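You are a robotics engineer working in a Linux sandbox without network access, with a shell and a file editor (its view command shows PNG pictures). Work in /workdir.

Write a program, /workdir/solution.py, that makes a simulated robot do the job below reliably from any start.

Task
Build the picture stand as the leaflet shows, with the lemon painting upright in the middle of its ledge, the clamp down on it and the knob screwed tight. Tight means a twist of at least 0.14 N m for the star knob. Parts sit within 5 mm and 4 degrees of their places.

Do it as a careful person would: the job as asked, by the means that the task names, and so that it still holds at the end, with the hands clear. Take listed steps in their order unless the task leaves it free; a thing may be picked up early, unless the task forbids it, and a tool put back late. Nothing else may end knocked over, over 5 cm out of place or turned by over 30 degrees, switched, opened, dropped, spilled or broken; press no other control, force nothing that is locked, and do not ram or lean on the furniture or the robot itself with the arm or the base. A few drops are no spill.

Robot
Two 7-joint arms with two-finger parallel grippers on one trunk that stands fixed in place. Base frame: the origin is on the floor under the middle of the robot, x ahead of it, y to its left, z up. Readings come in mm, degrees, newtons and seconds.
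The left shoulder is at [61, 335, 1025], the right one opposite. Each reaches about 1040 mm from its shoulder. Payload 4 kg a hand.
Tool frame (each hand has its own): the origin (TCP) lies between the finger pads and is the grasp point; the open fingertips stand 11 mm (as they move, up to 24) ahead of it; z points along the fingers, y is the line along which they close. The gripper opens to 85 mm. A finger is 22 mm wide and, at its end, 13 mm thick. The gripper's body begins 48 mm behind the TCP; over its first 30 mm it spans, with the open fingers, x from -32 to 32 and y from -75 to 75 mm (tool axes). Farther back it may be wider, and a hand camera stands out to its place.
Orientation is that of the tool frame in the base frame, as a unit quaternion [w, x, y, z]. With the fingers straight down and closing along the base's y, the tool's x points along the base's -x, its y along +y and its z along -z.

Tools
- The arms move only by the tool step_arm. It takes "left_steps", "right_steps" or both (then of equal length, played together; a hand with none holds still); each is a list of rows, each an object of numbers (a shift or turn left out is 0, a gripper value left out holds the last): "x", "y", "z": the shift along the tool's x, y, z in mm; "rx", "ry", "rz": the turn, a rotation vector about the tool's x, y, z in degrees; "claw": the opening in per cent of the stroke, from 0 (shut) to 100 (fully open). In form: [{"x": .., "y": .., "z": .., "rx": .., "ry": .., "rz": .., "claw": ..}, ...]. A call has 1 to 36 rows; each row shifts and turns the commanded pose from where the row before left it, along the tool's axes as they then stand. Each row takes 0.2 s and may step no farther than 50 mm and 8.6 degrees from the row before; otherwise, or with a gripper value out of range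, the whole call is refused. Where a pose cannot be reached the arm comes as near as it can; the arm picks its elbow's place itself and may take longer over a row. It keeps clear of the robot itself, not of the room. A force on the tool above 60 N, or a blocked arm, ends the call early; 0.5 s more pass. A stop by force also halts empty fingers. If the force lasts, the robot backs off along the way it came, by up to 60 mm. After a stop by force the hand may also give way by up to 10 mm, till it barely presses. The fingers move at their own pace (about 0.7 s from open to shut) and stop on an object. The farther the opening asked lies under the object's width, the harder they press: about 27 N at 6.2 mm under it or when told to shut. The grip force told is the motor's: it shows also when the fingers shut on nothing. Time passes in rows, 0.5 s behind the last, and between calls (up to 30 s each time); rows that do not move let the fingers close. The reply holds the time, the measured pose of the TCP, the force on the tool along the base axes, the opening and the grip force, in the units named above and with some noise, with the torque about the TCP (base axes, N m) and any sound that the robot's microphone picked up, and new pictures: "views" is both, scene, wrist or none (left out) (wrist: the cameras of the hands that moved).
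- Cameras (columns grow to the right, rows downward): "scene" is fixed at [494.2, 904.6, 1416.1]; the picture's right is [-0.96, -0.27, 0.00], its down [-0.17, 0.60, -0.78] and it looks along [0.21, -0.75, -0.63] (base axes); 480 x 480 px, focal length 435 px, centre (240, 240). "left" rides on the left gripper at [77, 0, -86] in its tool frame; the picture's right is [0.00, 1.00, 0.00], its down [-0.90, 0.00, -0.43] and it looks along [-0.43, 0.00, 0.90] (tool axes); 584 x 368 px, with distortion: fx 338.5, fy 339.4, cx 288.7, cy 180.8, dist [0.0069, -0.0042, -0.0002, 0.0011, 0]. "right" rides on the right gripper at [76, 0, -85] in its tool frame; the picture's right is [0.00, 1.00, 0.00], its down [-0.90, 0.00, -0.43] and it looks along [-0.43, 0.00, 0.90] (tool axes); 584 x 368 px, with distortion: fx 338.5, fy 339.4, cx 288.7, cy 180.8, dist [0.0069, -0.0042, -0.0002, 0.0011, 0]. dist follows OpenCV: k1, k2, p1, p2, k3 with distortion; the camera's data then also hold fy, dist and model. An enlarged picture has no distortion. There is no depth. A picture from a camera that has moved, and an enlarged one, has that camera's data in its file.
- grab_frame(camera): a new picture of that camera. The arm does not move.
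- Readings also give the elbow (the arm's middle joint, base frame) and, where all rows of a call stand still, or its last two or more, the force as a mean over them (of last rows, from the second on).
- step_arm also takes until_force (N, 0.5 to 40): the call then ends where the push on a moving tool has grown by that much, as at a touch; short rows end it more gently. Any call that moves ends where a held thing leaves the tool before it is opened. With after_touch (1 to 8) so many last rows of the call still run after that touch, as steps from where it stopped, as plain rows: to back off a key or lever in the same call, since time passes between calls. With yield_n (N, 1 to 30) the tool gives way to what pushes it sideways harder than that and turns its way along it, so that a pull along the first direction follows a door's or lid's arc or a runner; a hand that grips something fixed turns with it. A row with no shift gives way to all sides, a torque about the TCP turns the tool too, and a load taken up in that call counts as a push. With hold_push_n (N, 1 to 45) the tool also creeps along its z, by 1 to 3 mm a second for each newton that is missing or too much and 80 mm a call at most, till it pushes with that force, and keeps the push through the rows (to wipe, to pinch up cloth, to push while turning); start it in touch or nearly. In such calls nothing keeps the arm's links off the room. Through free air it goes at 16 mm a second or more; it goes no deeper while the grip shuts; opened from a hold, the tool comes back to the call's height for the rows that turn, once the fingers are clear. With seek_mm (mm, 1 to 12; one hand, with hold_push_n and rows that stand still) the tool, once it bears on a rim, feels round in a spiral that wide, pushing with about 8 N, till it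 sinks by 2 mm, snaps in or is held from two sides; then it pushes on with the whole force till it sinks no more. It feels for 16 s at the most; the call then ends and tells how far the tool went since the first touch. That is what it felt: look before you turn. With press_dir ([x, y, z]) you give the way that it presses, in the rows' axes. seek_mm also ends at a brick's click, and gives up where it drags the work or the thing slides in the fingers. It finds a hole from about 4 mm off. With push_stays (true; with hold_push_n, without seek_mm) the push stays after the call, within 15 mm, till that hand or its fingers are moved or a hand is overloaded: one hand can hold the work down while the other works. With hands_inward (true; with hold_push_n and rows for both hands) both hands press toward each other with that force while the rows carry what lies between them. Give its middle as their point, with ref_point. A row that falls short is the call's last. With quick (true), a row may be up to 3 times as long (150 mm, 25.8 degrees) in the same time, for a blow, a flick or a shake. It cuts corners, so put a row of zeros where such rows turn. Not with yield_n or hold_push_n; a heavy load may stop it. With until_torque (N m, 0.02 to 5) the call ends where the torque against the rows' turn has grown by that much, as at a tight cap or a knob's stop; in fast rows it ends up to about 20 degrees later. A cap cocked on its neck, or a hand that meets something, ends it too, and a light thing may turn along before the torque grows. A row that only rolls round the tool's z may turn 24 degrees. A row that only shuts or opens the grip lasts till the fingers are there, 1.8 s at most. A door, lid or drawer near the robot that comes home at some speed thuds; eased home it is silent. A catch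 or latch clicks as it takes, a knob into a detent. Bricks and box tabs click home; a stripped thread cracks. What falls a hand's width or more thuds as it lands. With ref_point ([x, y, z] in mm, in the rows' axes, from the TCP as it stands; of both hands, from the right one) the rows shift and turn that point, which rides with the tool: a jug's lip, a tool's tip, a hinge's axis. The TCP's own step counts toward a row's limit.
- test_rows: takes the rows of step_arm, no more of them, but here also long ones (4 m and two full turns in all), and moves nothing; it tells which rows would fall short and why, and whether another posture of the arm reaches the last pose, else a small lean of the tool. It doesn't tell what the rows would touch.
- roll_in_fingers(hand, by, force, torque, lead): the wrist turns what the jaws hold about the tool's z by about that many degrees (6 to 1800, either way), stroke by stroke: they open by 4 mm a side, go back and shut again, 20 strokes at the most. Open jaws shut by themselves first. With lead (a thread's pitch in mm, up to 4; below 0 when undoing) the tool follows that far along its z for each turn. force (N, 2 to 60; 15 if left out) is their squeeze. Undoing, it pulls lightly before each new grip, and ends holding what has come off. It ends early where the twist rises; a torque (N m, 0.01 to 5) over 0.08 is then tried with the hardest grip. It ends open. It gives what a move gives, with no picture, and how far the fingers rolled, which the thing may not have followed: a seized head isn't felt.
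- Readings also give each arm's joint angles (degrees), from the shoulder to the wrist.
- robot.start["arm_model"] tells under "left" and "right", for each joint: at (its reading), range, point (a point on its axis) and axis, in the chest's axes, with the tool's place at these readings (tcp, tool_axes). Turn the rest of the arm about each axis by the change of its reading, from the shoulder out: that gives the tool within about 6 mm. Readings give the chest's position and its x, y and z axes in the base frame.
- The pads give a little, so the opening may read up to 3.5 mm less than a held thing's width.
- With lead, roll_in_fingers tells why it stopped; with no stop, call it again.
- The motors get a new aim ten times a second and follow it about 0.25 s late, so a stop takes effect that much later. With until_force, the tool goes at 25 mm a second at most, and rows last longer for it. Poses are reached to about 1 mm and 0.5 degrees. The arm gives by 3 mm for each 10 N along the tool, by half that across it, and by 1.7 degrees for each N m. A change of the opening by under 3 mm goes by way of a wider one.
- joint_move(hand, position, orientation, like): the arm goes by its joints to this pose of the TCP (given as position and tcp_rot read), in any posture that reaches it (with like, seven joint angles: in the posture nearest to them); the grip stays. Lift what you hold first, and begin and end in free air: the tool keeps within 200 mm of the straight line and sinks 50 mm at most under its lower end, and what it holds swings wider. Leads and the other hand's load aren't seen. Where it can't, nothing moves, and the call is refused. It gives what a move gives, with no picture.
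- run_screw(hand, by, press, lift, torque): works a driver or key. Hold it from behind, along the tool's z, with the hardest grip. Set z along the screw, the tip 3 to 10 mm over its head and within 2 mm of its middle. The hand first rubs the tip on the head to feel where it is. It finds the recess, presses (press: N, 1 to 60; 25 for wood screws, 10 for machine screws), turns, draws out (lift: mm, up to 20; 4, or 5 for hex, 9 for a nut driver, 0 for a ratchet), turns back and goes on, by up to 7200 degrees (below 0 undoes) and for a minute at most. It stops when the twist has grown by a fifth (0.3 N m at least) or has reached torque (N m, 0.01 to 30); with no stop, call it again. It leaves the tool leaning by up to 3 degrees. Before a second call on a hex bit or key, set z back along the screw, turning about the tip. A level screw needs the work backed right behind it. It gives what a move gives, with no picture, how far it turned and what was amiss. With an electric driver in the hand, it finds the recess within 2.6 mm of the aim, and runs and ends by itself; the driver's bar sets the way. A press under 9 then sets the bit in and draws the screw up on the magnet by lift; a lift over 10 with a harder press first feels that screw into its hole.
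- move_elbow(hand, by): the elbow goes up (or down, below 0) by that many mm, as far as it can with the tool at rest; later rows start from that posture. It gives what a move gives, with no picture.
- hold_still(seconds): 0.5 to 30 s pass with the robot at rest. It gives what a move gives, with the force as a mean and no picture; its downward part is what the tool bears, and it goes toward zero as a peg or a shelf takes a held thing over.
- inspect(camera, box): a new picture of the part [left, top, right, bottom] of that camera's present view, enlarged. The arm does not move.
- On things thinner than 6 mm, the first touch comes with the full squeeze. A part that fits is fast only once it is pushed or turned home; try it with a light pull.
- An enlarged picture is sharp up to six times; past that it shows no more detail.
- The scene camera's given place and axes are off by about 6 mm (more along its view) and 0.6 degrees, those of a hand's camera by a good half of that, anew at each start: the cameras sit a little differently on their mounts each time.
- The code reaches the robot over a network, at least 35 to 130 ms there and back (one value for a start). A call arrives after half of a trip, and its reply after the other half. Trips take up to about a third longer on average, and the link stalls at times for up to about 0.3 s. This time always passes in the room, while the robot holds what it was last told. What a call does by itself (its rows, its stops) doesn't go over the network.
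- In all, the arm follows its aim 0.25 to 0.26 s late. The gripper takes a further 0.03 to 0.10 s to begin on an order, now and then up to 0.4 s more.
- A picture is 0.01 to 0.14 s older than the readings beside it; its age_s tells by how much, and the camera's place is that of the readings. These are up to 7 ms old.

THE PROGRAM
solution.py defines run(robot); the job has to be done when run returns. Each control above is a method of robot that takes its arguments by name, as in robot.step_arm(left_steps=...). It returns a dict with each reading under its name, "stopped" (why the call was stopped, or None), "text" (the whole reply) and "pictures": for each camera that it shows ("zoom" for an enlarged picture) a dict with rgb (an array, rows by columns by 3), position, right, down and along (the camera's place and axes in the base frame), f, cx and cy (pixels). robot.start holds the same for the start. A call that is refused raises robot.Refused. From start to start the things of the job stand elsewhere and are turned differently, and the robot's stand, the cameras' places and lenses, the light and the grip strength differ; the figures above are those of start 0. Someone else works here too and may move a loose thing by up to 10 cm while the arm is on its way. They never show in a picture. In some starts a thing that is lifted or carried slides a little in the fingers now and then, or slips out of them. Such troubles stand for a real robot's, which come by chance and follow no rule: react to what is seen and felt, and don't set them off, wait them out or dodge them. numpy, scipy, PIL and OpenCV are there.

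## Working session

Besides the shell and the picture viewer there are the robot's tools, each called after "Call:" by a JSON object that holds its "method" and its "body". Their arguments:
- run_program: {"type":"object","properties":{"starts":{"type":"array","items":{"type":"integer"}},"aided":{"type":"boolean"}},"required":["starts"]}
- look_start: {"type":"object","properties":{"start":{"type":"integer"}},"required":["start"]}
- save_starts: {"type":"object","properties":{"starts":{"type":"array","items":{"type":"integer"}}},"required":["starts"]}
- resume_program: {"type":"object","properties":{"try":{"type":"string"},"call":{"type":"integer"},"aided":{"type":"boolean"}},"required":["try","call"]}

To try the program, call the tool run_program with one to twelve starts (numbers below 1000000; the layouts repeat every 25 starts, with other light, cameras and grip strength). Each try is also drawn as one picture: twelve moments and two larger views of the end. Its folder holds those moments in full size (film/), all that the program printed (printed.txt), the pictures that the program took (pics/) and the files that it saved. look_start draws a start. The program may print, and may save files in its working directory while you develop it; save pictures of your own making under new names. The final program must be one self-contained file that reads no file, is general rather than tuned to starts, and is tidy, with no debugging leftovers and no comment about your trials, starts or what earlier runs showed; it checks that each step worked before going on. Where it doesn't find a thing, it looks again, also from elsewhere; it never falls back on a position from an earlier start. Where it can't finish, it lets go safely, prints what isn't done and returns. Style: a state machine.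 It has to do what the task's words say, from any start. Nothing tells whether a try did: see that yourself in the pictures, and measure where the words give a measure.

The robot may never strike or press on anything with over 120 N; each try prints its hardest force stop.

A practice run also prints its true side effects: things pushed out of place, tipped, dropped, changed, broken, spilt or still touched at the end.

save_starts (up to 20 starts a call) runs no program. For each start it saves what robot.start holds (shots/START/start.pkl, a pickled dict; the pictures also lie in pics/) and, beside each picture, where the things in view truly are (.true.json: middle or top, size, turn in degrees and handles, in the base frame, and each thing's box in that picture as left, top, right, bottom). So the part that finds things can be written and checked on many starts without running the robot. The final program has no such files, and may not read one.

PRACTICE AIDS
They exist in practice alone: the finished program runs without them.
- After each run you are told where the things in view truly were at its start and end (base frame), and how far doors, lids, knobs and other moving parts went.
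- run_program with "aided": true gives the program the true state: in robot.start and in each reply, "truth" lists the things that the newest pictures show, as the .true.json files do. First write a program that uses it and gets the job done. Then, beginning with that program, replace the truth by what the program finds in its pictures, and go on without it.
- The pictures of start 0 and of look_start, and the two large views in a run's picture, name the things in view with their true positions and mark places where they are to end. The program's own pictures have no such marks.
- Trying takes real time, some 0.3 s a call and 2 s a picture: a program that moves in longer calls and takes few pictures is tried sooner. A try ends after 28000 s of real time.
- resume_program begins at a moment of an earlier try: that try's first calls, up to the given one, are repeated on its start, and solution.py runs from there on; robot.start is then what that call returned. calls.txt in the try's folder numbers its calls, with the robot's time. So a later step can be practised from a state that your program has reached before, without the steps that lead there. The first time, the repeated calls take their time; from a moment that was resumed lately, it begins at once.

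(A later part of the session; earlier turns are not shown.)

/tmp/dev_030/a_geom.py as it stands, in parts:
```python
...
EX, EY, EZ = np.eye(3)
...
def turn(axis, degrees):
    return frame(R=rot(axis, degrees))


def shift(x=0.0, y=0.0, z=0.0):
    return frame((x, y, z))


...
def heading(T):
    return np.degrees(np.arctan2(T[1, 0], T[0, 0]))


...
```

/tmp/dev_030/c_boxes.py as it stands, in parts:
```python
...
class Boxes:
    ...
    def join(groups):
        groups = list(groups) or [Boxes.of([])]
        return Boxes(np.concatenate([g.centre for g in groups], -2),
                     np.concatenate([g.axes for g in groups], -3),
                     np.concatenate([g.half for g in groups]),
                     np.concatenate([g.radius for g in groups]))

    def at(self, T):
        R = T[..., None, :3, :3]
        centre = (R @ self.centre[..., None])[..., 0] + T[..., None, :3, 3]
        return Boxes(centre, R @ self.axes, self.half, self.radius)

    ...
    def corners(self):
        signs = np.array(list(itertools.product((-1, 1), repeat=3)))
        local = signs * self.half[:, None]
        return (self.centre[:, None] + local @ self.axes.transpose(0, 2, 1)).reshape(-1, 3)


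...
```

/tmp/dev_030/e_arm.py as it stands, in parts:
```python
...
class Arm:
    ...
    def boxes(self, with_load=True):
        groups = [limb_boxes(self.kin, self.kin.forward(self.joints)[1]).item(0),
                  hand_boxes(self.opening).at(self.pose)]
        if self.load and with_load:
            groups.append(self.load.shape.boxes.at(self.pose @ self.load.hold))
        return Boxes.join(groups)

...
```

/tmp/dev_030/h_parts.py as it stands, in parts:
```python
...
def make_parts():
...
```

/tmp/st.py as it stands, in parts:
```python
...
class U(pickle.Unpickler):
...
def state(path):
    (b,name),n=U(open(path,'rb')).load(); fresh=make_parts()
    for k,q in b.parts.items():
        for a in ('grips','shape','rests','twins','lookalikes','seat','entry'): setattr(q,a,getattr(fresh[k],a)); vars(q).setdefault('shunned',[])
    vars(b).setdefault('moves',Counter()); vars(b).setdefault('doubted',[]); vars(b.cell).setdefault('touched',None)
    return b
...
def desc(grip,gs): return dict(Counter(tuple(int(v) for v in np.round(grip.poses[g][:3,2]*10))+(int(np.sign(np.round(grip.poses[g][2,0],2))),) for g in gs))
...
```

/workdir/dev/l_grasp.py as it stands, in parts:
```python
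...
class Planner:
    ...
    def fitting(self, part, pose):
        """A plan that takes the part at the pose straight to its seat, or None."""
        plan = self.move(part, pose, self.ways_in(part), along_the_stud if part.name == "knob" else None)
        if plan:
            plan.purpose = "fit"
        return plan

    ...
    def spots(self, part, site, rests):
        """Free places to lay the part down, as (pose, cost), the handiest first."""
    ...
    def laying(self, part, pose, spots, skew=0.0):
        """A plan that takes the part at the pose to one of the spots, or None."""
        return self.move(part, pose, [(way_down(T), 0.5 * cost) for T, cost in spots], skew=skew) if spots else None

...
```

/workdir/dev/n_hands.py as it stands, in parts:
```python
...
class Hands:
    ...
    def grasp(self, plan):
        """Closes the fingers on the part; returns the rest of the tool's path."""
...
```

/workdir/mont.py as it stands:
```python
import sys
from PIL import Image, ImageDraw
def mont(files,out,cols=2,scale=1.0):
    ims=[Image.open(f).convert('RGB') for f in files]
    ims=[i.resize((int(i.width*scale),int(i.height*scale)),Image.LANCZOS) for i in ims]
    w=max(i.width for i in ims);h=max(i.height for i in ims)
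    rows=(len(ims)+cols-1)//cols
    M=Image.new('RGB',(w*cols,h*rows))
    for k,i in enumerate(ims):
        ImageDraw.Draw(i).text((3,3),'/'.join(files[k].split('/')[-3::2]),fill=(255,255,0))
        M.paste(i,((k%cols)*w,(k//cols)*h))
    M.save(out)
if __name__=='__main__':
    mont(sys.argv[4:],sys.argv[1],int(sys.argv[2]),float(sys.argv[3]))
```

```bash
cd /workdir; grep -n "^\[42[0-9]\]\|^    \[4[0-4][0-9]\]\|at painting" runs/032_start42/printed.txt | cut -c1-330; ls runs/032_start42/ | grep -v "^m[0-9]\|^s_" | head -60; cat dev/j_find.py | sed -n 1,140p
```

```text
154:    [406] base 0.81 [-0.2 0.4 -0.1]; rail 184 0.69 0.68 [ 0.  2.5 0.4 -0.5 -0. -0. ]
156:    [413] base 0.74 [-0. -0.2 0. ]; rail 443 0.69 0.47 [ 0.4 2.8 -0.1 -0.3 -0.  0.1]; HELD painting 863 0.92 0.90 d[-0.9 -0.  0.1 0.3 0.  0.1] at[ 1.7 -31.3 39.4 -0.3 -0.1  0.1]
157:    [418] base 0.67 [ 0.2 0.1 -0. ]; rail 337 0.58 0.54 [ 0.5 2.7 0.1 -0.5 0.  0.1]; HELD painting 920 0.89 0.87 d[-0.  0.1 0. -0.1 0.  0.1] at[ 0.5 -3.4 31.1 0.1 -0.1 0.1]
158:    at painting 3.7 False [ 0.2  0.3 -1.6]
159:    at painting -0.1 False [0.9 0.3 2.2]
160:    [425] base 0.76 [-0.1 -0. -0. ]; rail 261 0.58 0.56 [ 0.7 2.7 0. -0.6 0.  0.1]; HELD painting 670 0.75 0.03 d[-1.6 0.  1.9 -0.  0.1 -0.2] at[-0.4 0.8 -2.3 0.2 0.  0.3]
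162:[425] t=913 cpu=287 recover
163:[427] t=920 cpu=287 put_back
165:    [445] confirm base 557 0.75 0.69 [ 0.1 -0.1  0.  -0.   0.   0. ]
166:    [445] confirm clamp 1093 0.69 0.65 [-0.1  0.  -0.4 -0.  -0.   0. ]
167:    [445] confirm knob 501 0.58 0.57 [ 0.2  0.1 -0.  -0.   0.  -0.7]
168:    [445] confirm block 225 0.53 0.36 [-0.8 -0.5  0.  -0.  -0.  -0.7]
171:    [445] found painting [ 837. -322.  826.] up [-0.  0.  1.]
174:    [448] confirm painting 299 0.94 0.94 [-0.6 -0.1 -0.   0.  -0.  -0.1]
182:    at painting 2.8 False [ 0.1  0.9 -0.8]
183:    at painting 0.5 False [ 1.  -2.8  2.8]
c541_knob_0.jpg
calls.txt
f445_painting_0.jpg
f445_painting_1.jpg
f445_painting_2.jpg
f55_base_0.jpg
f55_base_1.jpg
f55_base_2.jpg
f586_knob_0.jpg
f586_knob_1.jpg
f586_knob_2.jpg
f853_knob_0.jpg
f853_knob_1.jpg
f853_knob_2.jpg
film
film.png
pics
printed.txt
solution.py
# ------------------------------------------------------------ finding things

DIRECTIONS = 16
LEMON_SPOTS = {"lemon": ((-35, 48), (35, 48), (0, 72)), "teal": ((-70, 130), (70, 130), (40, 145), (-40, 145)),
               "cloth": ((-85, 12), (85, 12))}


def table_colour(pictures, table):
    grid = Grid(560.0, 900.0, -420.0, 600.0, 8.0)
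    return np.median(np.concatenate([
        p.from_above(p.tone, grid, table)[p.from_above(p.unblocked(), grid, table, cv2.INTER_NEAREST) > 0]
        for p in pictures]), 0)


def colour_of(picture, material, blur=1.0):
    """An image in which the material stands out from the table, and a mask of where it may be."""
    ratio = cv2.GaussianBlur(picture.tone, (0, 0), blur) / picture.arm.table_colour + 0.02
    light, blue = ratio.mean(2), ratio[..., 2] / ratio[..., 0]
    if material == "beech":
        return np.log(light), (light > 1.06) & (blue < 1.13)
    if material == "walnut":
        purple = np.log(ratio[..., 0] * ratio[..., 2] / ratio[..., 1] ** 2)
        return 6.0 * np.clip(purple, 0.0, 0.06), (purple > 0.025) & (blue < 1.11)
    if material == "plastic":
        return np.log(blue), (light < 1.15) & (blue > 1.17) & (blue < 1.42)
    if material == "canvas":
        return np.clip((blue - 1.3) / 0.2, 0.0, 1.0) * light ** 2 * 0.5, blue > 1.35
    masks = {"teal": blue > 1.4, "lemon": blue < 0.75, "cloth": (blue > 1.07) & (blue < 1.35),
             "paper": (light > 1.15) & (blue > 1.13), "off table": blue > 1.09}
    return light, masks[material]


class Overhead:
    """Where a material and its edges lie on level planes, by the vote of several pictures."""

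    def __init__(self, pictures, grid, material, hiders=None):
        self.grid, self.layers, self.sources = grid, {}, []
        for picture in pictures:
            scale = (picture.pose[2, 3] - TABLE_HEIGHT + 40.0) / picture.f
            contrast, mask = colour_of(picture, material, float(np.clip(0.6 * grid.step / scale, 0.8, 6.0)))
            seen = picture.unblocked(hiders) > 0
            self.sources.append((picture, np.dstack([contrast, mask, seen]).astype(np.float32)))

    def layer(self, z):
        """Edge strength by outward direction, the material's share, and the number of views."""
        z = 4.0 * round(z / 4.0)
        if z not in self.layers:
            total = np.zeros((4,) + self.grid.shape, np.float32)
            for picture, image in self.sources:
                contrast, mask, seen = cv2.split(picture.from_above(image, self.grid, z))
                seen = cv2.erode((seen > 0.99).astype(np.float32), np.ones((3, 3)))
                gx, gy = (-cv2.Sobel(contrast, cv2.CV_32F, *order, scale=0.125) for order in ((0, 1), (1, 0)))
                norm = np.sqrt(gx ** 2 + gy ** 2 + 0.03 ** 2)
                total += seen * np.stack([gx / norm, gy / norm, mask, seen])
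            gx, gy, share = total[:3] / np.maximum(total[3], 1.0)
            size = np.hypot(gx, gy) + 1e-6
            angles = np.arange(DIRECTIONS) * 2 * np.pi / DIRECTIONS
            edges = [np.maximum(gx * float(np.cos(a)) + gy * float(np.sin(a)), 0) ** 3 / size ** 2 for a in angles]
            self.layers[z] = [cv2.dilate(e, np.ones((2, 2))) for e in edges], share, total[3]
        return self.layers[z]


def top_outline(shape, rest):
    """Points of a resting shape's outline from above, with outward angles and weights."""
    rows = shape.rows
    n1, n2, tangent = (rows[:, k:k + 3] @ rest[:3, :3].T for k in (6, 9, 3))
    outward = unit(np.cross(tangent, EZ))
    outward *= np.sign((outward * (n1 + n2)).sum(1, keepdims=True))
    points = apply(rest, rows[:, :3]) + rows[:, 12:13] * (outward + 0.5 * EZ)
    keep = (np.maximum(n1[:, 2], n2[:, 2]) > 0.3) & (np.minimum(n1[:, 2], n2[:, 2]) < 0.1)
    keep &= (np.abs(tangent[:, 2]) < 0.7) & (np.abs((outward * (n1 + n2)).sum(1)) > 0.3)
    beside = points + 2.5 * outward
    beside[:, 2] = -5.0
    keep &= ~hidden(1e5 * EZ, beside, shape.boxes.at(rest))
    points, angle = points[keep], np.arctan2(outward[keep, 1], outward[keep, 0])
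    side = np.round(angle / (np.pi / 2) + 0.01).astype(int) % 4
    chosen = [np.flatnonzero(side == k) for k in range(4)]
    chosen = [c[np.linspace(0, len(c) - 1, min(len(c) // 2 + 1, 12)).astype(int)] for c in chosen if len(c)]
    return [(points[c], angle[c]) for c in chosen]


def likely_poses(part, rest, overhead, table, count=8):
    """The best matches of a resting part's outline, as (score, pose)."""
    grid, sides = overhead.grid, top_outline(part.shape, rest)
    period = 360.0
    for twin in part.lookalikes:
        R = (rest @ twin @ inv(rest))[:3, :3]
        if R[2, 2] > 0.99 and abs(heading(R)) > 1.0:
            period = min(period, abs(heading(R)))
    reach = max(np.linalg.norm(points[:, :2], axis=1).max() for points, _ in sides)
    yaws = np.linspace(0.0, period, int(np.radians(period) * max(reach, 35.0) / (2.2 * grid.step)) + 1)[:-1]
    pad, (h, w) = int(reach / grid.step) + 4, grid.shape
    padded = {}

    def shifted(z, index, xy):
        key = round(z / 4.0), index
        if key not in padded:
            edges, share, _ = overhead.layer(z)
            padded[key] = np.pad(share if index is None else edges[index], pad)
        r, c = np.round(xy / grid.step).astype(int) + pad
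        return padded[key][r:r + h, c:c + w]

    peaks = []
    for yaw in yaws:
        R = rot(EZ, yaw)[:2, :2]
        edge, inside = np.ones((h, w), np.float32), np.zeros((h, w), np.float32)
        for points, angles in sides:
            angles = angles + np.radians(yaw)
            bins = np.round(angles * DIRECTIONS / (2 * np.pi)).astype(int) % DIRECTIONS
            spots, heights = points[:, :2] @ R.T, table + points[:, 2]
            inner = spots - 4.5 * np.c_[np.cos(angles), np.sin(angles)]
            edge *= 0.15 + sum(shifted(*v) for v in zip(heights, bins, spots)) / len(spots)
            inside += sum(shifted(z, None, xy) for z, xy in zip(heights[::3], inner[::3])) / len(inner[::3])
        score = (edge ** (1.0 / len(sides)) - 0.15) * (0.3 + 0.7 * inside / len(sides))
        for _ in range(3):
            _, best, _, (c, r) = cv2.minMaxLoc(score)
            peaks.append((best, *grid.place(r - 0.5, c - 0.5), yaw))
            cv2.circle(score, (c, r), int(15.0 / grid.step), 0.0, -1)
    kept = []
    for peak in sorted(peaks, reverse=True):
        if len(kept) < count and all(np.hypot(peak[1] - k[1], peak[2] - k[2]) > 14.0
                                     or abs(wrap((peak[3] - k[3]) * 360.0 / period)) * period / 360.0 > 20.0
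                                     for k in kept):
            kept.append(peak)
    return [(score, frame((x, y, table), rot(EZ, yaw)) @ rest) for score, x, y, yaw in kept]


def lemons_seen(T, pictures, blockers):
    """From -1 to 1: how well the colours on the painting's face agree with the pose T."""
    votes = []
    for picture, solids in zip(pictures, blockers):
        eye = picture.pose[:3, 3]
        if unit(apply(inv(T), eye) - 80.0 * EZ)[1] > -0.2:
            continue
        for material, spots in LEMON_SPOTS.items():
            points = apply(T, [(x, -9.0, z) for x, z in spots])
            pixels = picture.project(points)[0]
            pixels = pixels[picture.inside(pixels, 3.0) & ~hidden(eye, points, solids)].round().astype(int)
            if len(pixels):
                votes += list(2.0 * colour_of(picture, material)[1][pixels[:, 1], pixels[:, 0]] - 1.0)
```

```bash
cd /workdir; ls runs/032_start42/pics | awk -F_ '$1>=536 && $1<=555' | grep png | tr '\n' ' '; python3 mont.py /tmp/m.png 3 1.0 runs/032_start42/pics/539_right.png runs/032_start42/pics/541_right.png $(ls runs/032_start42/pics/* | awk -F'[/_]' '$5>=544 && $5<=553' | grep png); ls runs/032_start42/film; sed -n 536,546p runs/032_start42/calls.txt
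```

```text
537_left.png 540_left.png 547_right.png 555_left.png 00_0s.png
01_53s.png
02_138s.png
03_199s.png
04_284s.png
05_436s.png
06_685s.png
07_1058s.png
08_1274s.png
09_1500s.png
10_1864s.png
11_2105s.png
536 1130.4 s grab_frame
537 1140.2 s joint_move
538 1141.2 s step_arm
539 1141.3 s grab_frame
540 1144.2 s step_arm
541 1144.3 s grab_frame
542 1146.0 s hold_still
543 1148.4 s step_arm
544 1151.1 s joint_move
545 1153.2 s joint_move
546 1154.7 s hold_stillTraceback (most recent call last):
  File "/workdir/mont.py", line 14, in <module>
    mont(sys.argv[4:],sys.argv[1],int(sys.argv[2]),float(sys.argv[3]))
    ~~~~^^^^^^^^^^^^^^^^^^^^^^^^^^^^^^^^^^^^^^^^^^^^^^^^^^^^^^^^^^^^^^
  File "/workdir/mont.py", line 4, in mont
    ims=[Image.open(f).convert('RGB') for f in files]
         ~~~~~~~~~~^^^
    fp = builtins.open(filename, "rb")
FileNotFoundError: [Errno 2] No such file or directory: 'runs/032_start42/pics/539_right.png'
```

View /tmp/m.png

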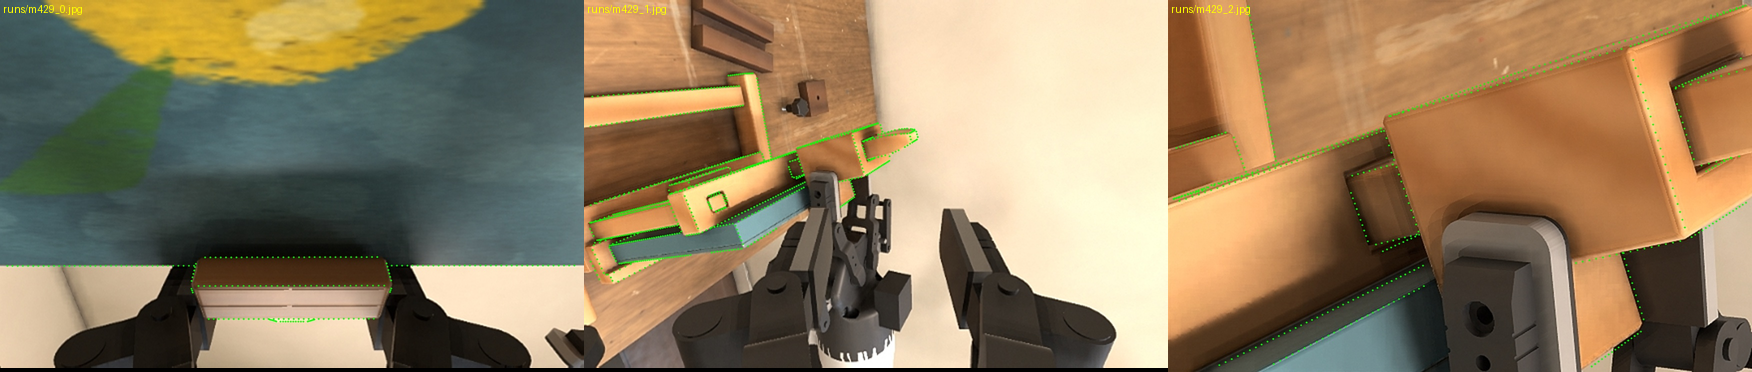

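```bash
cd /workdir; ls runs/032_start42/pics | grep png | awk -F_ '$1>=500 && $1<=620' | tr '\n' ' '; echo;  python3 mont.py /tmp/m.png 2 0.7 runs/032_start42/m536_0.jpg runs/032_start42/c541_knob_0.jpg runs/032_start42/f586_knob_0.jpg runs/032_start42/film/07_1058s.png
```

```text
506_left.png 511_right.png 512_left.png 513_zoom.png 515_right.png 516_left.png 517_zoom.png 522_right.png 523_left.png 524_zoom.png 528_left.png 530_right.png 535_left.png 537_left.png 540_left.png 547_right.png 555_left.png 556_right.png 557_zoom.png 561_right.png 564_left.png 565_right.png 566_zoom.png 568_left.png 569_right.png 570_zoom.png 577_left.png 578_right.png 579_zoom.png 584_left.png 585_right.png 588_right.png 590_right.png 596_right.png 599_right.png 602_right.png 606_right.png 610_right.png 614_right.png 617_right.png 620_right.png 
```

View /tmp/m.png

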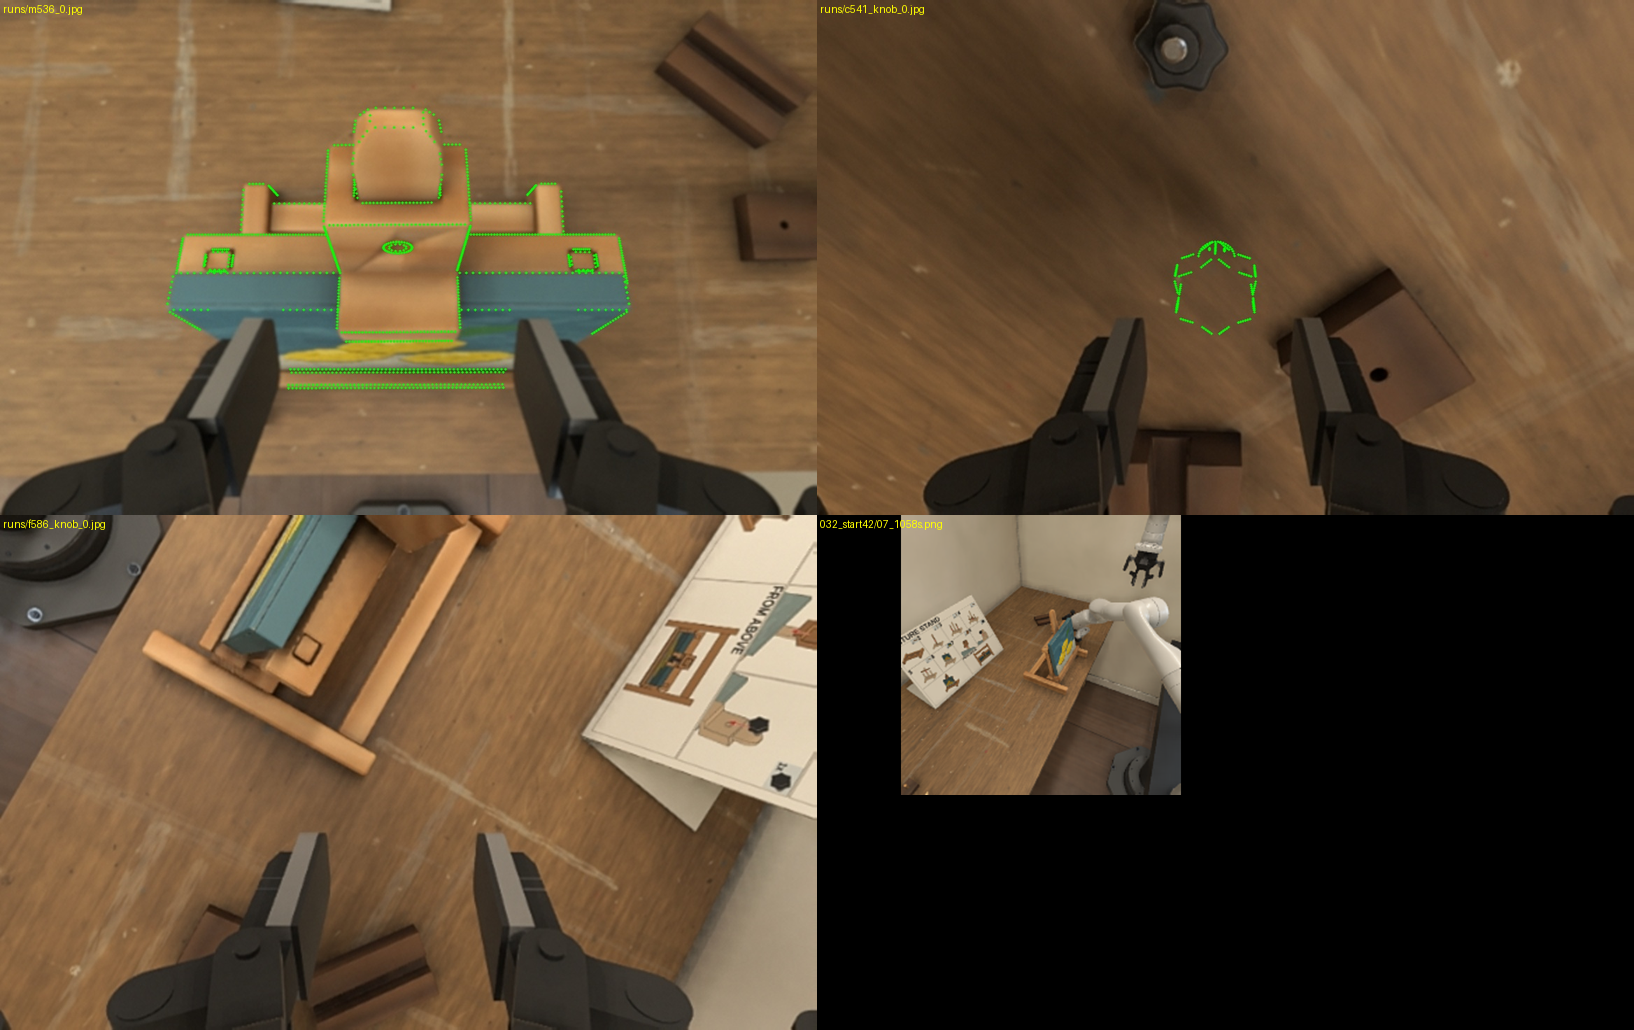

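```bash
cd /workdir; export OPENBLAS_NUM_THREADS=1; cat > /tmp/t51.py <<'E'
exec(open('/tmp/st.py').read())
import glob,json
seen={}
for f in sorted(glob.glob('runs/0[23][0-9]_start*/s_choose_site_*.pkl')):
    if '023_start7' in f: continue
    s=int(f.split('start')[1].split('/')[0])
    if s in seen: continue
    try: (b,name),n=U(open(f,'rb')).load()
    except Exception as e: continue
    k,bl=b.parts['knob'],b.parts['block']
    if k.pose is None or bl.pose is None: seen[s]=None; continue
    seen[s]=round(float(np.linalg.norm((k.pose-bl.pose)[:2,3])))
print(sorted((s%25,s,v) for s,v in seen.items()))
k=make_parts()['knob']
for T in k.rests: print(T.round(2))
print([(g.width,len(g.poses)) for g in k.grips])
E
python3 /tmp/t51.py | cut -c1-900 | head -40; cat dev/g_shape.py | sed -n 60,97p; sed -n 1,60p dev/c_boxes.py | head -5; grep -n "PALM\|WRIST\|def finger_boxes\|def fingertip\|def hand_boxes\|def knuckle" -A3 dev/c_boxes.py | head -70
```

```text
[(0, 0, 215), (0, 25, 215), (1, 26, 102), (2, 2, 84), (2, 27, 84), (2, 52, 84), (3, 3, 229), (3, 28, 229), (4, 29, 159), (5, 5, 328), (5, 30, 329), (6, 6, 106), (6, 31, 106), (7, 32, 103), (7, 57, 102), (8, 33, 141), (9, 34, 120), (9, 59, 120), (9, 84, 120), (10, 35, 197), (11, 36, 82), (11, 61, 82), (11, 86, 82), (12, 12, 74), (12, 37, 74), (13, 13, 130), (13, 38, 130), (14, 14, 91), (15, 15, 99), (15, 40, 99), (16, 16, 207), (16, 41, 207), (17, 17, 85), (17, 42, 85), (18, 18, 119), (19, 19, 128), (20, 20, 115), (20, 45, 115), (21, 21, 115), (21, 46, 115), (22, 22, 90), (23, 23, 44), (24, 24, 123)]
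[[1. 0. 0. 0.]
 [0. 1. 0. 0.]
 [0. 0. 1. 0.]
 [0. 0. 0. 1.]]
[[ 1.   0.   0.  -0. ]
 [ 0.  -1.   0.  -0. ]
 [ 0.   0.  -1.  42.7]
 [ 0.   0.   0.   1. ]]
[[  1.     0.     0.     0.  ]
 [  0.     0.34   0.94 -20.  ]
 [  0.    -0.94   0.34   2.65]
 [  0.     0.     0.     1.  ]]
[(np.float64(27.0), 96), (np.float64(27.0), 96), (np.float64(27.0), 96), (np.float64(30.0), 144), (np.float64(30.0), 144), (np.float64(30.0), 144), (np.float64(14.0), 26), (np.float64(14.0), 26), (np.float64(14.0), 26)]
        """Drops the samples that lie on joints between blocks."""
        core, n1, n2, radius = self.rows[:, :3], self.rows[:, 6:9], self.rows[:, 9:12], self.rows[:, 12:13]
        corner = core + radius * (n1 + n2) / (1.0 + (n1 * n2).sum(1, keepdims=True))
        covered = []
        for a, b in ((1, 1), (1, -1), (-1, 1)):
            d = (corner + 0.6 * (a * n1 + b * n2))[:, None] - self.boxes.centre
            covered.append((np.abs(np.einsum("pbi,bij->pbj", d, self.boxes.axes)) < self.boxes.half).all(2).any(1))
        rim = ~covered[0] & ~covered[1] & covered[2]
        self.rows = self.rows[~np.any(covered, 0) | (rim & (radius[:, 0] == 1.5)) | (radius[:, 0] < 0.5)]
        corners = self.boxes.corners()
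        self.middle = (corners.min(0) + corners.max(0)) / 2
        self.size = np.linalg.norm(corners - self.middle, axis=1).max()
        return self

    def resting_poses(self, twins):
        """The ways it can lie on a table, centred over the origin, the steadiest first."""
        points = self.boxes.corners()
        weight = np.average(self.boxes.centre, 0, self.boxes.half.prod(1))
        found = []
        for plane in np.unique(ConvexHull(points).equations.round(4), axis=0):
            down, height = plane[:3], -(plane[:3] @ weight + plane[3])
            if any((twin[:3, :3] @ down) @ other > 0.97 for twin in twins for _, other, _ in found):
                continue
            R = tool_frame((0, 0, 0), -down, np.cross(-down, EX if abs(down[0]) < 0.8 else EY))[:3, :3].T
            foot = ((points - weight) @ R.T)[np.abs(points @ down + plane[3]) < 0.3, :2]
            margin = -ConvexHull(foot, qhull_options="QJ").equations[:, 2].max()
            if margin > 0.11 * height:
                middle = R @ self.middle
                found.append((margin / height, down, frame((-middle[0], -middle[1], -plane[3]), R)))
        return [T for _, _, T in sorted(found, key=lambda f: -f[0])]

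    def near_turns(self):
        """The quarter and half turns about its middle that leave its bulk much the same."""
        extent = np.ptp(self.boxes.corners(), axis=0)
        turns = [R for R in Rotation.create_group("O").as_matrix() if np.abs(np.abs(R) @ extent - extent).max() < 26.0]
        return np.array([frame(self.middle - R @ self.middle, R) for R in turns])


# ------------------------------------------------------------------ solids

class Boxes:
    """Oriented boxes with rounded margins; centres and axes may carry a batch axis."""

93:def fingertip(opening):
94-    """How far the fingertips stand ahead of the TCP."""
95-    return 24.0 - 57.0 * (1.0 - np.sqrt(1.0 - ((opening / 2.0 - 6.0) / 57.0) ** 2))
96-
--
98:def finger_boxes(opening):
99-    h, t = opening / 2.0, fingertip(opening)
100-    return Boxes.of([(x0, x1, s * y0, s * y1, z0, z1) for s in (1, -1)
101-                     for x0, x1, y0, y1, z0, z1 in ((-11, 11, h, h + 13, t - 38, t),
--
106:def knuckle_boxes(opening):
107-    """The links that slant from the middle of the palm out to the fingers."""
108-    link, slant = Boxes.of([(-12, 12, -6, 6, 0, 57)]), np.degrees(np.arcsin((opening / 2.0 - 6.0) / 57.0))
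109-    return Boxes.join([link.at(shift(0.0, 13.5 * s, -78.0) @ turn(EX, -slant * s)) for s in (1, -1)])
--
112:PALM = Boxes.of([(-20, 20, -76, 76, -92, -56), (-20, 20, -40, 40, -60, -46),
113-                 (-56, -30, -18, 18, -120, -80), (58, 100, -17, 17, -122, -80),
114-                 (30, 82, -50, 50, -167, -140)])
115:WRIST = Boxes.of([(-12, 12, -12, 12, -240, -122)], 25.0)
116-TRUNK = Boxes.of([(-170, 170, -430, 430, 600, 760), (-130, -20, -45, 45, 700, 1900)])
117-
118-
119:def hand_boxes(opening):
120:    return Boxes.join([finger_boxes(opening), PALM, WRIST])
121-
122-
123-def limb_boxes(kin, points):
```

```bash
cd /workdir; export OPENBLAS_NUM_THREADS=1; cat /tmp/t42.py | head -30; cat > /tmp/t52.py <<'E'
exec(open('/tmp/st.py').read())
import time
b=state('runs/032_start42/s_choose_move_586.pkl'); pl=b.planner; k=b.parts['knob']; site=b.parts['base'].pose
def show(t,p):
    print(t, None if p is None else (p.arm.name,round(p.cost),p.width,p.grasp[:3,3].round(),p.grasp[:3,2].round(2),'to',p.way[-1][:3,3].round(),p.way[-1][2,:3].round(2),'tilt take',np.degrees(np.arccos(-p.take_path[2][2,2])).round(),'put',np.degrees(np.arccos(-(p.way[-1]@p.grasp)[2,2])).round()),round(time.process_time()))
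for g in k.grips[::3]: print(g.width, desc(g,range(len(g.poses))))
for ang in (-70.3,-90,-100,-110,-120):
    R=turn(EX,ang); c=k.shape.boxes.at(R).corners(); rest=shift(0,-20,-c[:,2].min())@R
    sp=pl.spots(k,site,[rest]); p=pl.laying(k,k.pose,sp); show(f'head->{ang}',p)
for ang in (-70.3,-90):
    R=turn(EX,ang); c=k.shape.boxes.at(R).corners(); rest=shift(0,-20,-c[:,2].min())@R
    sp=pl.spots(k,site,[rest]); good=pl.spots(k,site,k.rests[:1])
    for T,c in sp[:12:2]:
        show(f'{ang} {T[:2,3].round()} {heading(T):.0f} ->block',pl.laying(k,T,good)); show('   fit',pl.fitting(k,T))
E
python3 /tmp/t52.py 2>&1| cut -c1-400 | head -50
```

```text
exec(open('/tmp/w1.py').read())
def show(q): return None if q is None else (q.purpose,q.part.name,q.arm.name,round(q.cost),int(q.width),int(q.opening),q.grasp[:3,3].round(),q.take_path[2][:3,2].round(1),'skew',round(heading(q.take_path[2]@inv(q.part.pose@q.grasp))),apply(q.way[-1],q.part.shape.middle).round(),q.way[-1][2,:3].round(1))
for f,n in (('runs/030_start21/s_choose_move_247.pkl','left post'),('runs/030_start12/s_choose_move_333.pkl','ledge'),('runs/030_start15/s_choose_move_738.pkl','clamp'),('runs/030_start13/s_choose_move_533.pkl','painting')):
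    b=state(f); t=time.time(); print(show(b.planner.relay(b.parts[n],b.parts['base'].pose)),round(time.time()-t))
    if n!='painting': t=time.time(); print('   rake',show(b.planner.raking(b.parts[n])),round(time.time()-t))
27.0 {(0, 0, 10, 0): 4, (3, 0, 10, -1): 2, (3, 0, 10, 1): 2, (5, 0, 9, -1): 2, (5, 0, 9, 1): 2, (7, 0, 7, -1): 2, (7, 0, 7, 1): 2, (9, 0, 5, -1): 2, (9, 0, 5, 1): 2, (10, 0, 3, -1): 2, (10, 0, 3, 1): 2, (10, 0, 0, -1): 2, (10, 0, 0, 1): 2, (10, 0, -3, -1): 2, (10, 0, -3, 1): 2, (9, 0, -5, -1): 2, (9, 0, -5, 1): 2, (7, 0, -7, -1): 2, (7, 0, -7, 1): 2, (5, 0, -9, -1): 2, (5, 0, -9, 1): 2, (3, 0, -10
30.0 {(0, 0, 10, 0): 6, (2, 1, 10, -1): 3, (2, 1, 10, 1): 3, (4, 2, 9, -1): 3, (4, 2, 9, 1): 3, (6, 4, 7, -1): 3, (6, 4, 7, 1): 3, (7, 4, 5, -1): 3, (7, 4, 5, 1): 3, (8, 5, 3, -1): 3, (8, 5, 3, 1): 3, (9, 5, 0, -1): 3, (9, 5, 0, 1): 3, (8, 5, -3, -1): 3, (8, 5, -3, 1): 3, (7, 4, -5, -1): 3, (7, 4, -5, 1): 3, (6, 4, -7, -1): 3, (6, 4, -7, 1): 3, (4, 2, -9, -1): 3, (4, 2, -9, 1): 3, (2, 1, -10, -1):
14.0 {(0, 0, 10, 0): 6, (2, 1, 10, -1): 2, (2, 1, 10, 1): 2, (4, 2, 9, -1): 2, (4, 2, 9, 1): 2, (6, 4, 7, -1): 1, (6, 4, 7, 1): 1, (-6, -4, 7, 1): 1, (-6, -4, 7, -1): 1, (-4, -2, 9, 1): 2, (-4, -2, 9, -1): 2, (-2, -1, 10, 1): 2, (-2, -1, 10, -1): 2}
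head->-70.3 None 7
head->-90 ('right', 64, np.float64(30.0), array([ -0., -12.,  15.]), array([0.  , 0.5 , 0.87]), 'to', array([606., 283., 752.]), array([ 0., -1.,  0.]), 'tilt take', np.float64(30.0), 'put', np.float64(60.0)) 8
head->-100 ('right', 59, np.float64(30.0), array([-0., -6., 14.]), array([0.  , 0.26, 0.97]), 'to', array([599., 290., 759.]), array([ 0.  , -0.98, -0.17]), 'tilt take', np.float64(15.0), 'put', np.float64(65.0)) 9
head->-110 ('right', 58, np.float64(14.0), array([-0., -9.,  1.]), array([0.  , 0.5 , 0.87]), 'to', array([599., 290., 766.]), array([ 0.  , -0.94, -0.34]), 'tilt take', np.float64(30.0), 'put', np.float64(40.0)) 10
head->-120 ('right', 48, np.float64(30.0), array([ 0.,  0., 17.]), array([0., 0., 1.]), 'to', array([606., 283., 772.]), array([ 0.  , -0.87, -0.5 ]), 'tilt take', np.float64(0.0), 'put', np.float64(60.0)) 12
-70.3 [616. 280.] 0 ->block ('left', 49, np.float64(30.0), array([ -0., -16.,  44.]), array([ 0.  ,  0.87, -0.5 ]), 'to', array([ 695., -345.,  747.]), array([-0.,  0.,  1.]), 'tilt take', np.float64(10.0), 'put', np.float64(60.0)) 13
   fit None 13
-70.3 [633. 290.] 60 ->block ('left', 48, np.float64(30.0), array([ -0., -16.,  44.]), array([ 0.  ,  0.87, -0.5 ]), 'to', array([ 695., -345.,  747.]), array([-0.,  0.,  1.]), 'tilt take', np.float64(10.0), 'put', np.float64(60.0)) 14
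   fit None 14
-70.3 [633. 310.] 120 ->block ('right', 42, np.float64(30.0), array([-0., -9., 51.]), array([ 0.  ,  0.5 , -0.87]), 'to', array([ 695., -345.,  747.]), array([-0.,  0.,  1.]), 'tilt take', np.float64(40.0), 'put', np.float64(30.0)) 15
   fit None 15
-70.3 [596. 300.] -90 ->block ('left', 47, np.float64(30.0), array([ -0., -16.,  44.]), array([ 0.  ,  0.87, -0.5 ]), 'to', array([ 695., -345.,  747.]), array([-0.,  0.,  1.]), 'tilt take', np.float64(10.0), 'put', np.float64(60.0)) 15
   fit None 16
-70.3 [606. 283.] -30 ->block ('left', 48, np.float64(30.0), array([ -0., -16.,  44.]), array([ 0.  ,  0.87, -0.5 ]), 'to', array([ 695., -345.,  747.]), array([-0.,  0.,  1.]), 'tilt take', np.float64(10.0), 'put', np.float64(60.0)) 16
   fit None 16
-70.3 [606. 317.] -150 ->block ('left', 46, np.float64(30.0), array([ -0., -16.,  44.]), array([ 0.  ,  0.87, -0.5 ]), 'to', array([ 695., -345.,  747.]), array([-0.,  0.,  1.]), 'tilt take', np.float64(10.0), 'put', np.float64(60.0)) 17
   fit None 17
-90 [616. 280.] 0 ->block ('left', 48, np.float64(30.0), array([ -0., -16.,  44.]), array([ 0.  ,  0.87, -0.5 ]), 'to', array([ 695., -345.,  747.]), array([-0.,  0.,  1.]), 'tilt take', np.float64(30.0), 'put', np.float64(60.0)) 18
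   fit None 18
-90 [633. 290.] 60 ->block ('left', 50, np.float64(30.0), array([ -0., -16.,  44.]), array([ 0.  ,  0.87, -0.5 ]), 'to', array([ 695., -345.,  747.]), array([-0.,  0.,  1.]), 'tilt take', np.float64(30.0), 'put', np.float64(60.0)) 19
   fit None 19
-90 [596. 300.] -90 ->block ('left', 54, np.float64(30.0), array([ -0., -18.,  40.]), array([ 0.  ,  0.97, -0.26]), 'to', array([ 695., -345.,  747.]), array([-0.,  0.,  1.]), 'tilt take', np.float64(15.0), 'put', np.float64(75.0)) 19
   fit None 19
-90 [606. 283.] -30 ->block ('left', 51, np.float64(30.0), array([ -0., -18.,  40.]), array([ 0.  ,  0.97, -0.26]), 'to', array([ 695., -345.,  747.]), array([-0.,  0.,  1.]), 'tilt take', np.float64(15.0), 'put', np.float64(75.0)) 20
   fit None 20
-90 [599. 310.] -120 ->block ('left', 51, np.float64(30.0), array([ -0., -18.,  40.]), array([ 0.  ,  0.97, -0.26]), 'to', array([ 695., -345.,  747.]), array([-0.,  0.,  1.]), 'tilt take', np.float64(15.0), 'put', np.float64(75.0)) 20
   fit None 20
-90 [626. 317.] 150 ->block ('right', 44, np.float64(30.0), array([ -0., -16.,  44.]), array([ 0.  ,  0.87, -0.5 ]), 'to', array([ 695., -345.,  747.]), array([0., 0., 1.]), 'tilt take', np.float64(30.0), 'put', np.float64(60.0)) 21
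   fit None 21
```

```bash
cd /workdir; for d in runs/0[12][0-9]_start* runs/03[0-9]_start*; do [ $d = runs/023_start7 ] && continue; [ -f $d/printed.txt ] || continue; python3 - $d <<'P'
import sys,re
last='';st=''
for l in open(sys.argv[1]+'/printed.txt'):
    m=re.match(r'\[(\d+)\] t=(\d+) cpu=\d+ (\w+)(.*)',l)
    if m:
        st=m[3]
        if m[3] in('take','draw_near'): last=' '.join(m[4].split(' cost')[0].split()[:-1]); 
    if 'left the tool' in l or 'has slid' in l or 'no longer where' in l: print(sys.argv[1][5:],last,'|',st,'|',('LEFT' if 'left the tool' in l else 'slid' if 'slid' in l else 'moved'))
P
done | awk -F'|' '{n=split($1,a," "); p=a[2]; if (a[2]=="left"||a[2]=="right") p="post"; k=p" "$2" "$3; c[k]++; w[k]=w[k]" "a[1]} END{for(k in c) print k,c[k],w[k]}' | sort | cut -c1-220; ls -d runs/0[23]*_start* | wc -l; grep -l "take painting" runs/02[0-2]*/printed.txt runs/02[4-9]*/printed.txt runs/03*/printed.txt | wc -l
```

```text
base  take   LEFT 3  023_start3 032_start42 032_start46
base  take   moved 4  019_start8 019_start8 028_start17 032_start84
clamp  carry   LEFT 2  032_start46 032_start46
clamp  insert   slid 4  023_start3 032_start42 032_start86 032_start86
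clamp  take   LEFT 2  026_start61 028_start15
clamp  take   moved 4  026_start30 030_start21 032_start40 032_start46
knob  start_thread   slid 1  032_start40
knob  take   moved 5  024_start1 024_start1 024_start1 024_start1 032_start42
ledge  carry   LEFT 2  019_start8 019_start8
ledge  insert   slid 1  032_start40
ledge  take   LEFT 1  026_start33
ledge  take   moved 1  028_start22
mast  carry   LEFT 2  019_start4 019_start4
mast  insert   slid 1  019_start4
mast  take   LEFT 2  019_start8 025_start32
mast  take   moved 6  025_start32 026_start33 030_start12 032_start52 032_start57 032_start86
painting  draw_near   moved 1  023_start6
painting  take   LEFT 1  032_start40
painting  take   moved 7  023_start6 023_start6 023_start6 023_start6 023_start6 023_start6 023_start6
post  carry   LEFT 8  026_start35 026_start35 028_start17 028_start17 032_start41 032_start41 032_start46 032_start46
post  search   LEFT 2  032_start24 032_start24
post  take   LEFT 9  025_start36 026_start33 026_start61 028_start20 030_start15 030_start15 030_start15 032_start41 032_start46
post  take   moved 5  025_start25 026_start27 028_start20 028_start22 032_start45
rail  carry   LEFT 4  030_start13 030_start13 030_start15 030_start15
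rail  search   LEFT 4  028_start15 028_start15 030_start13 030_start13
rail  take   LEFT 3  023_start3 030_start15 032_start38
64
34
```

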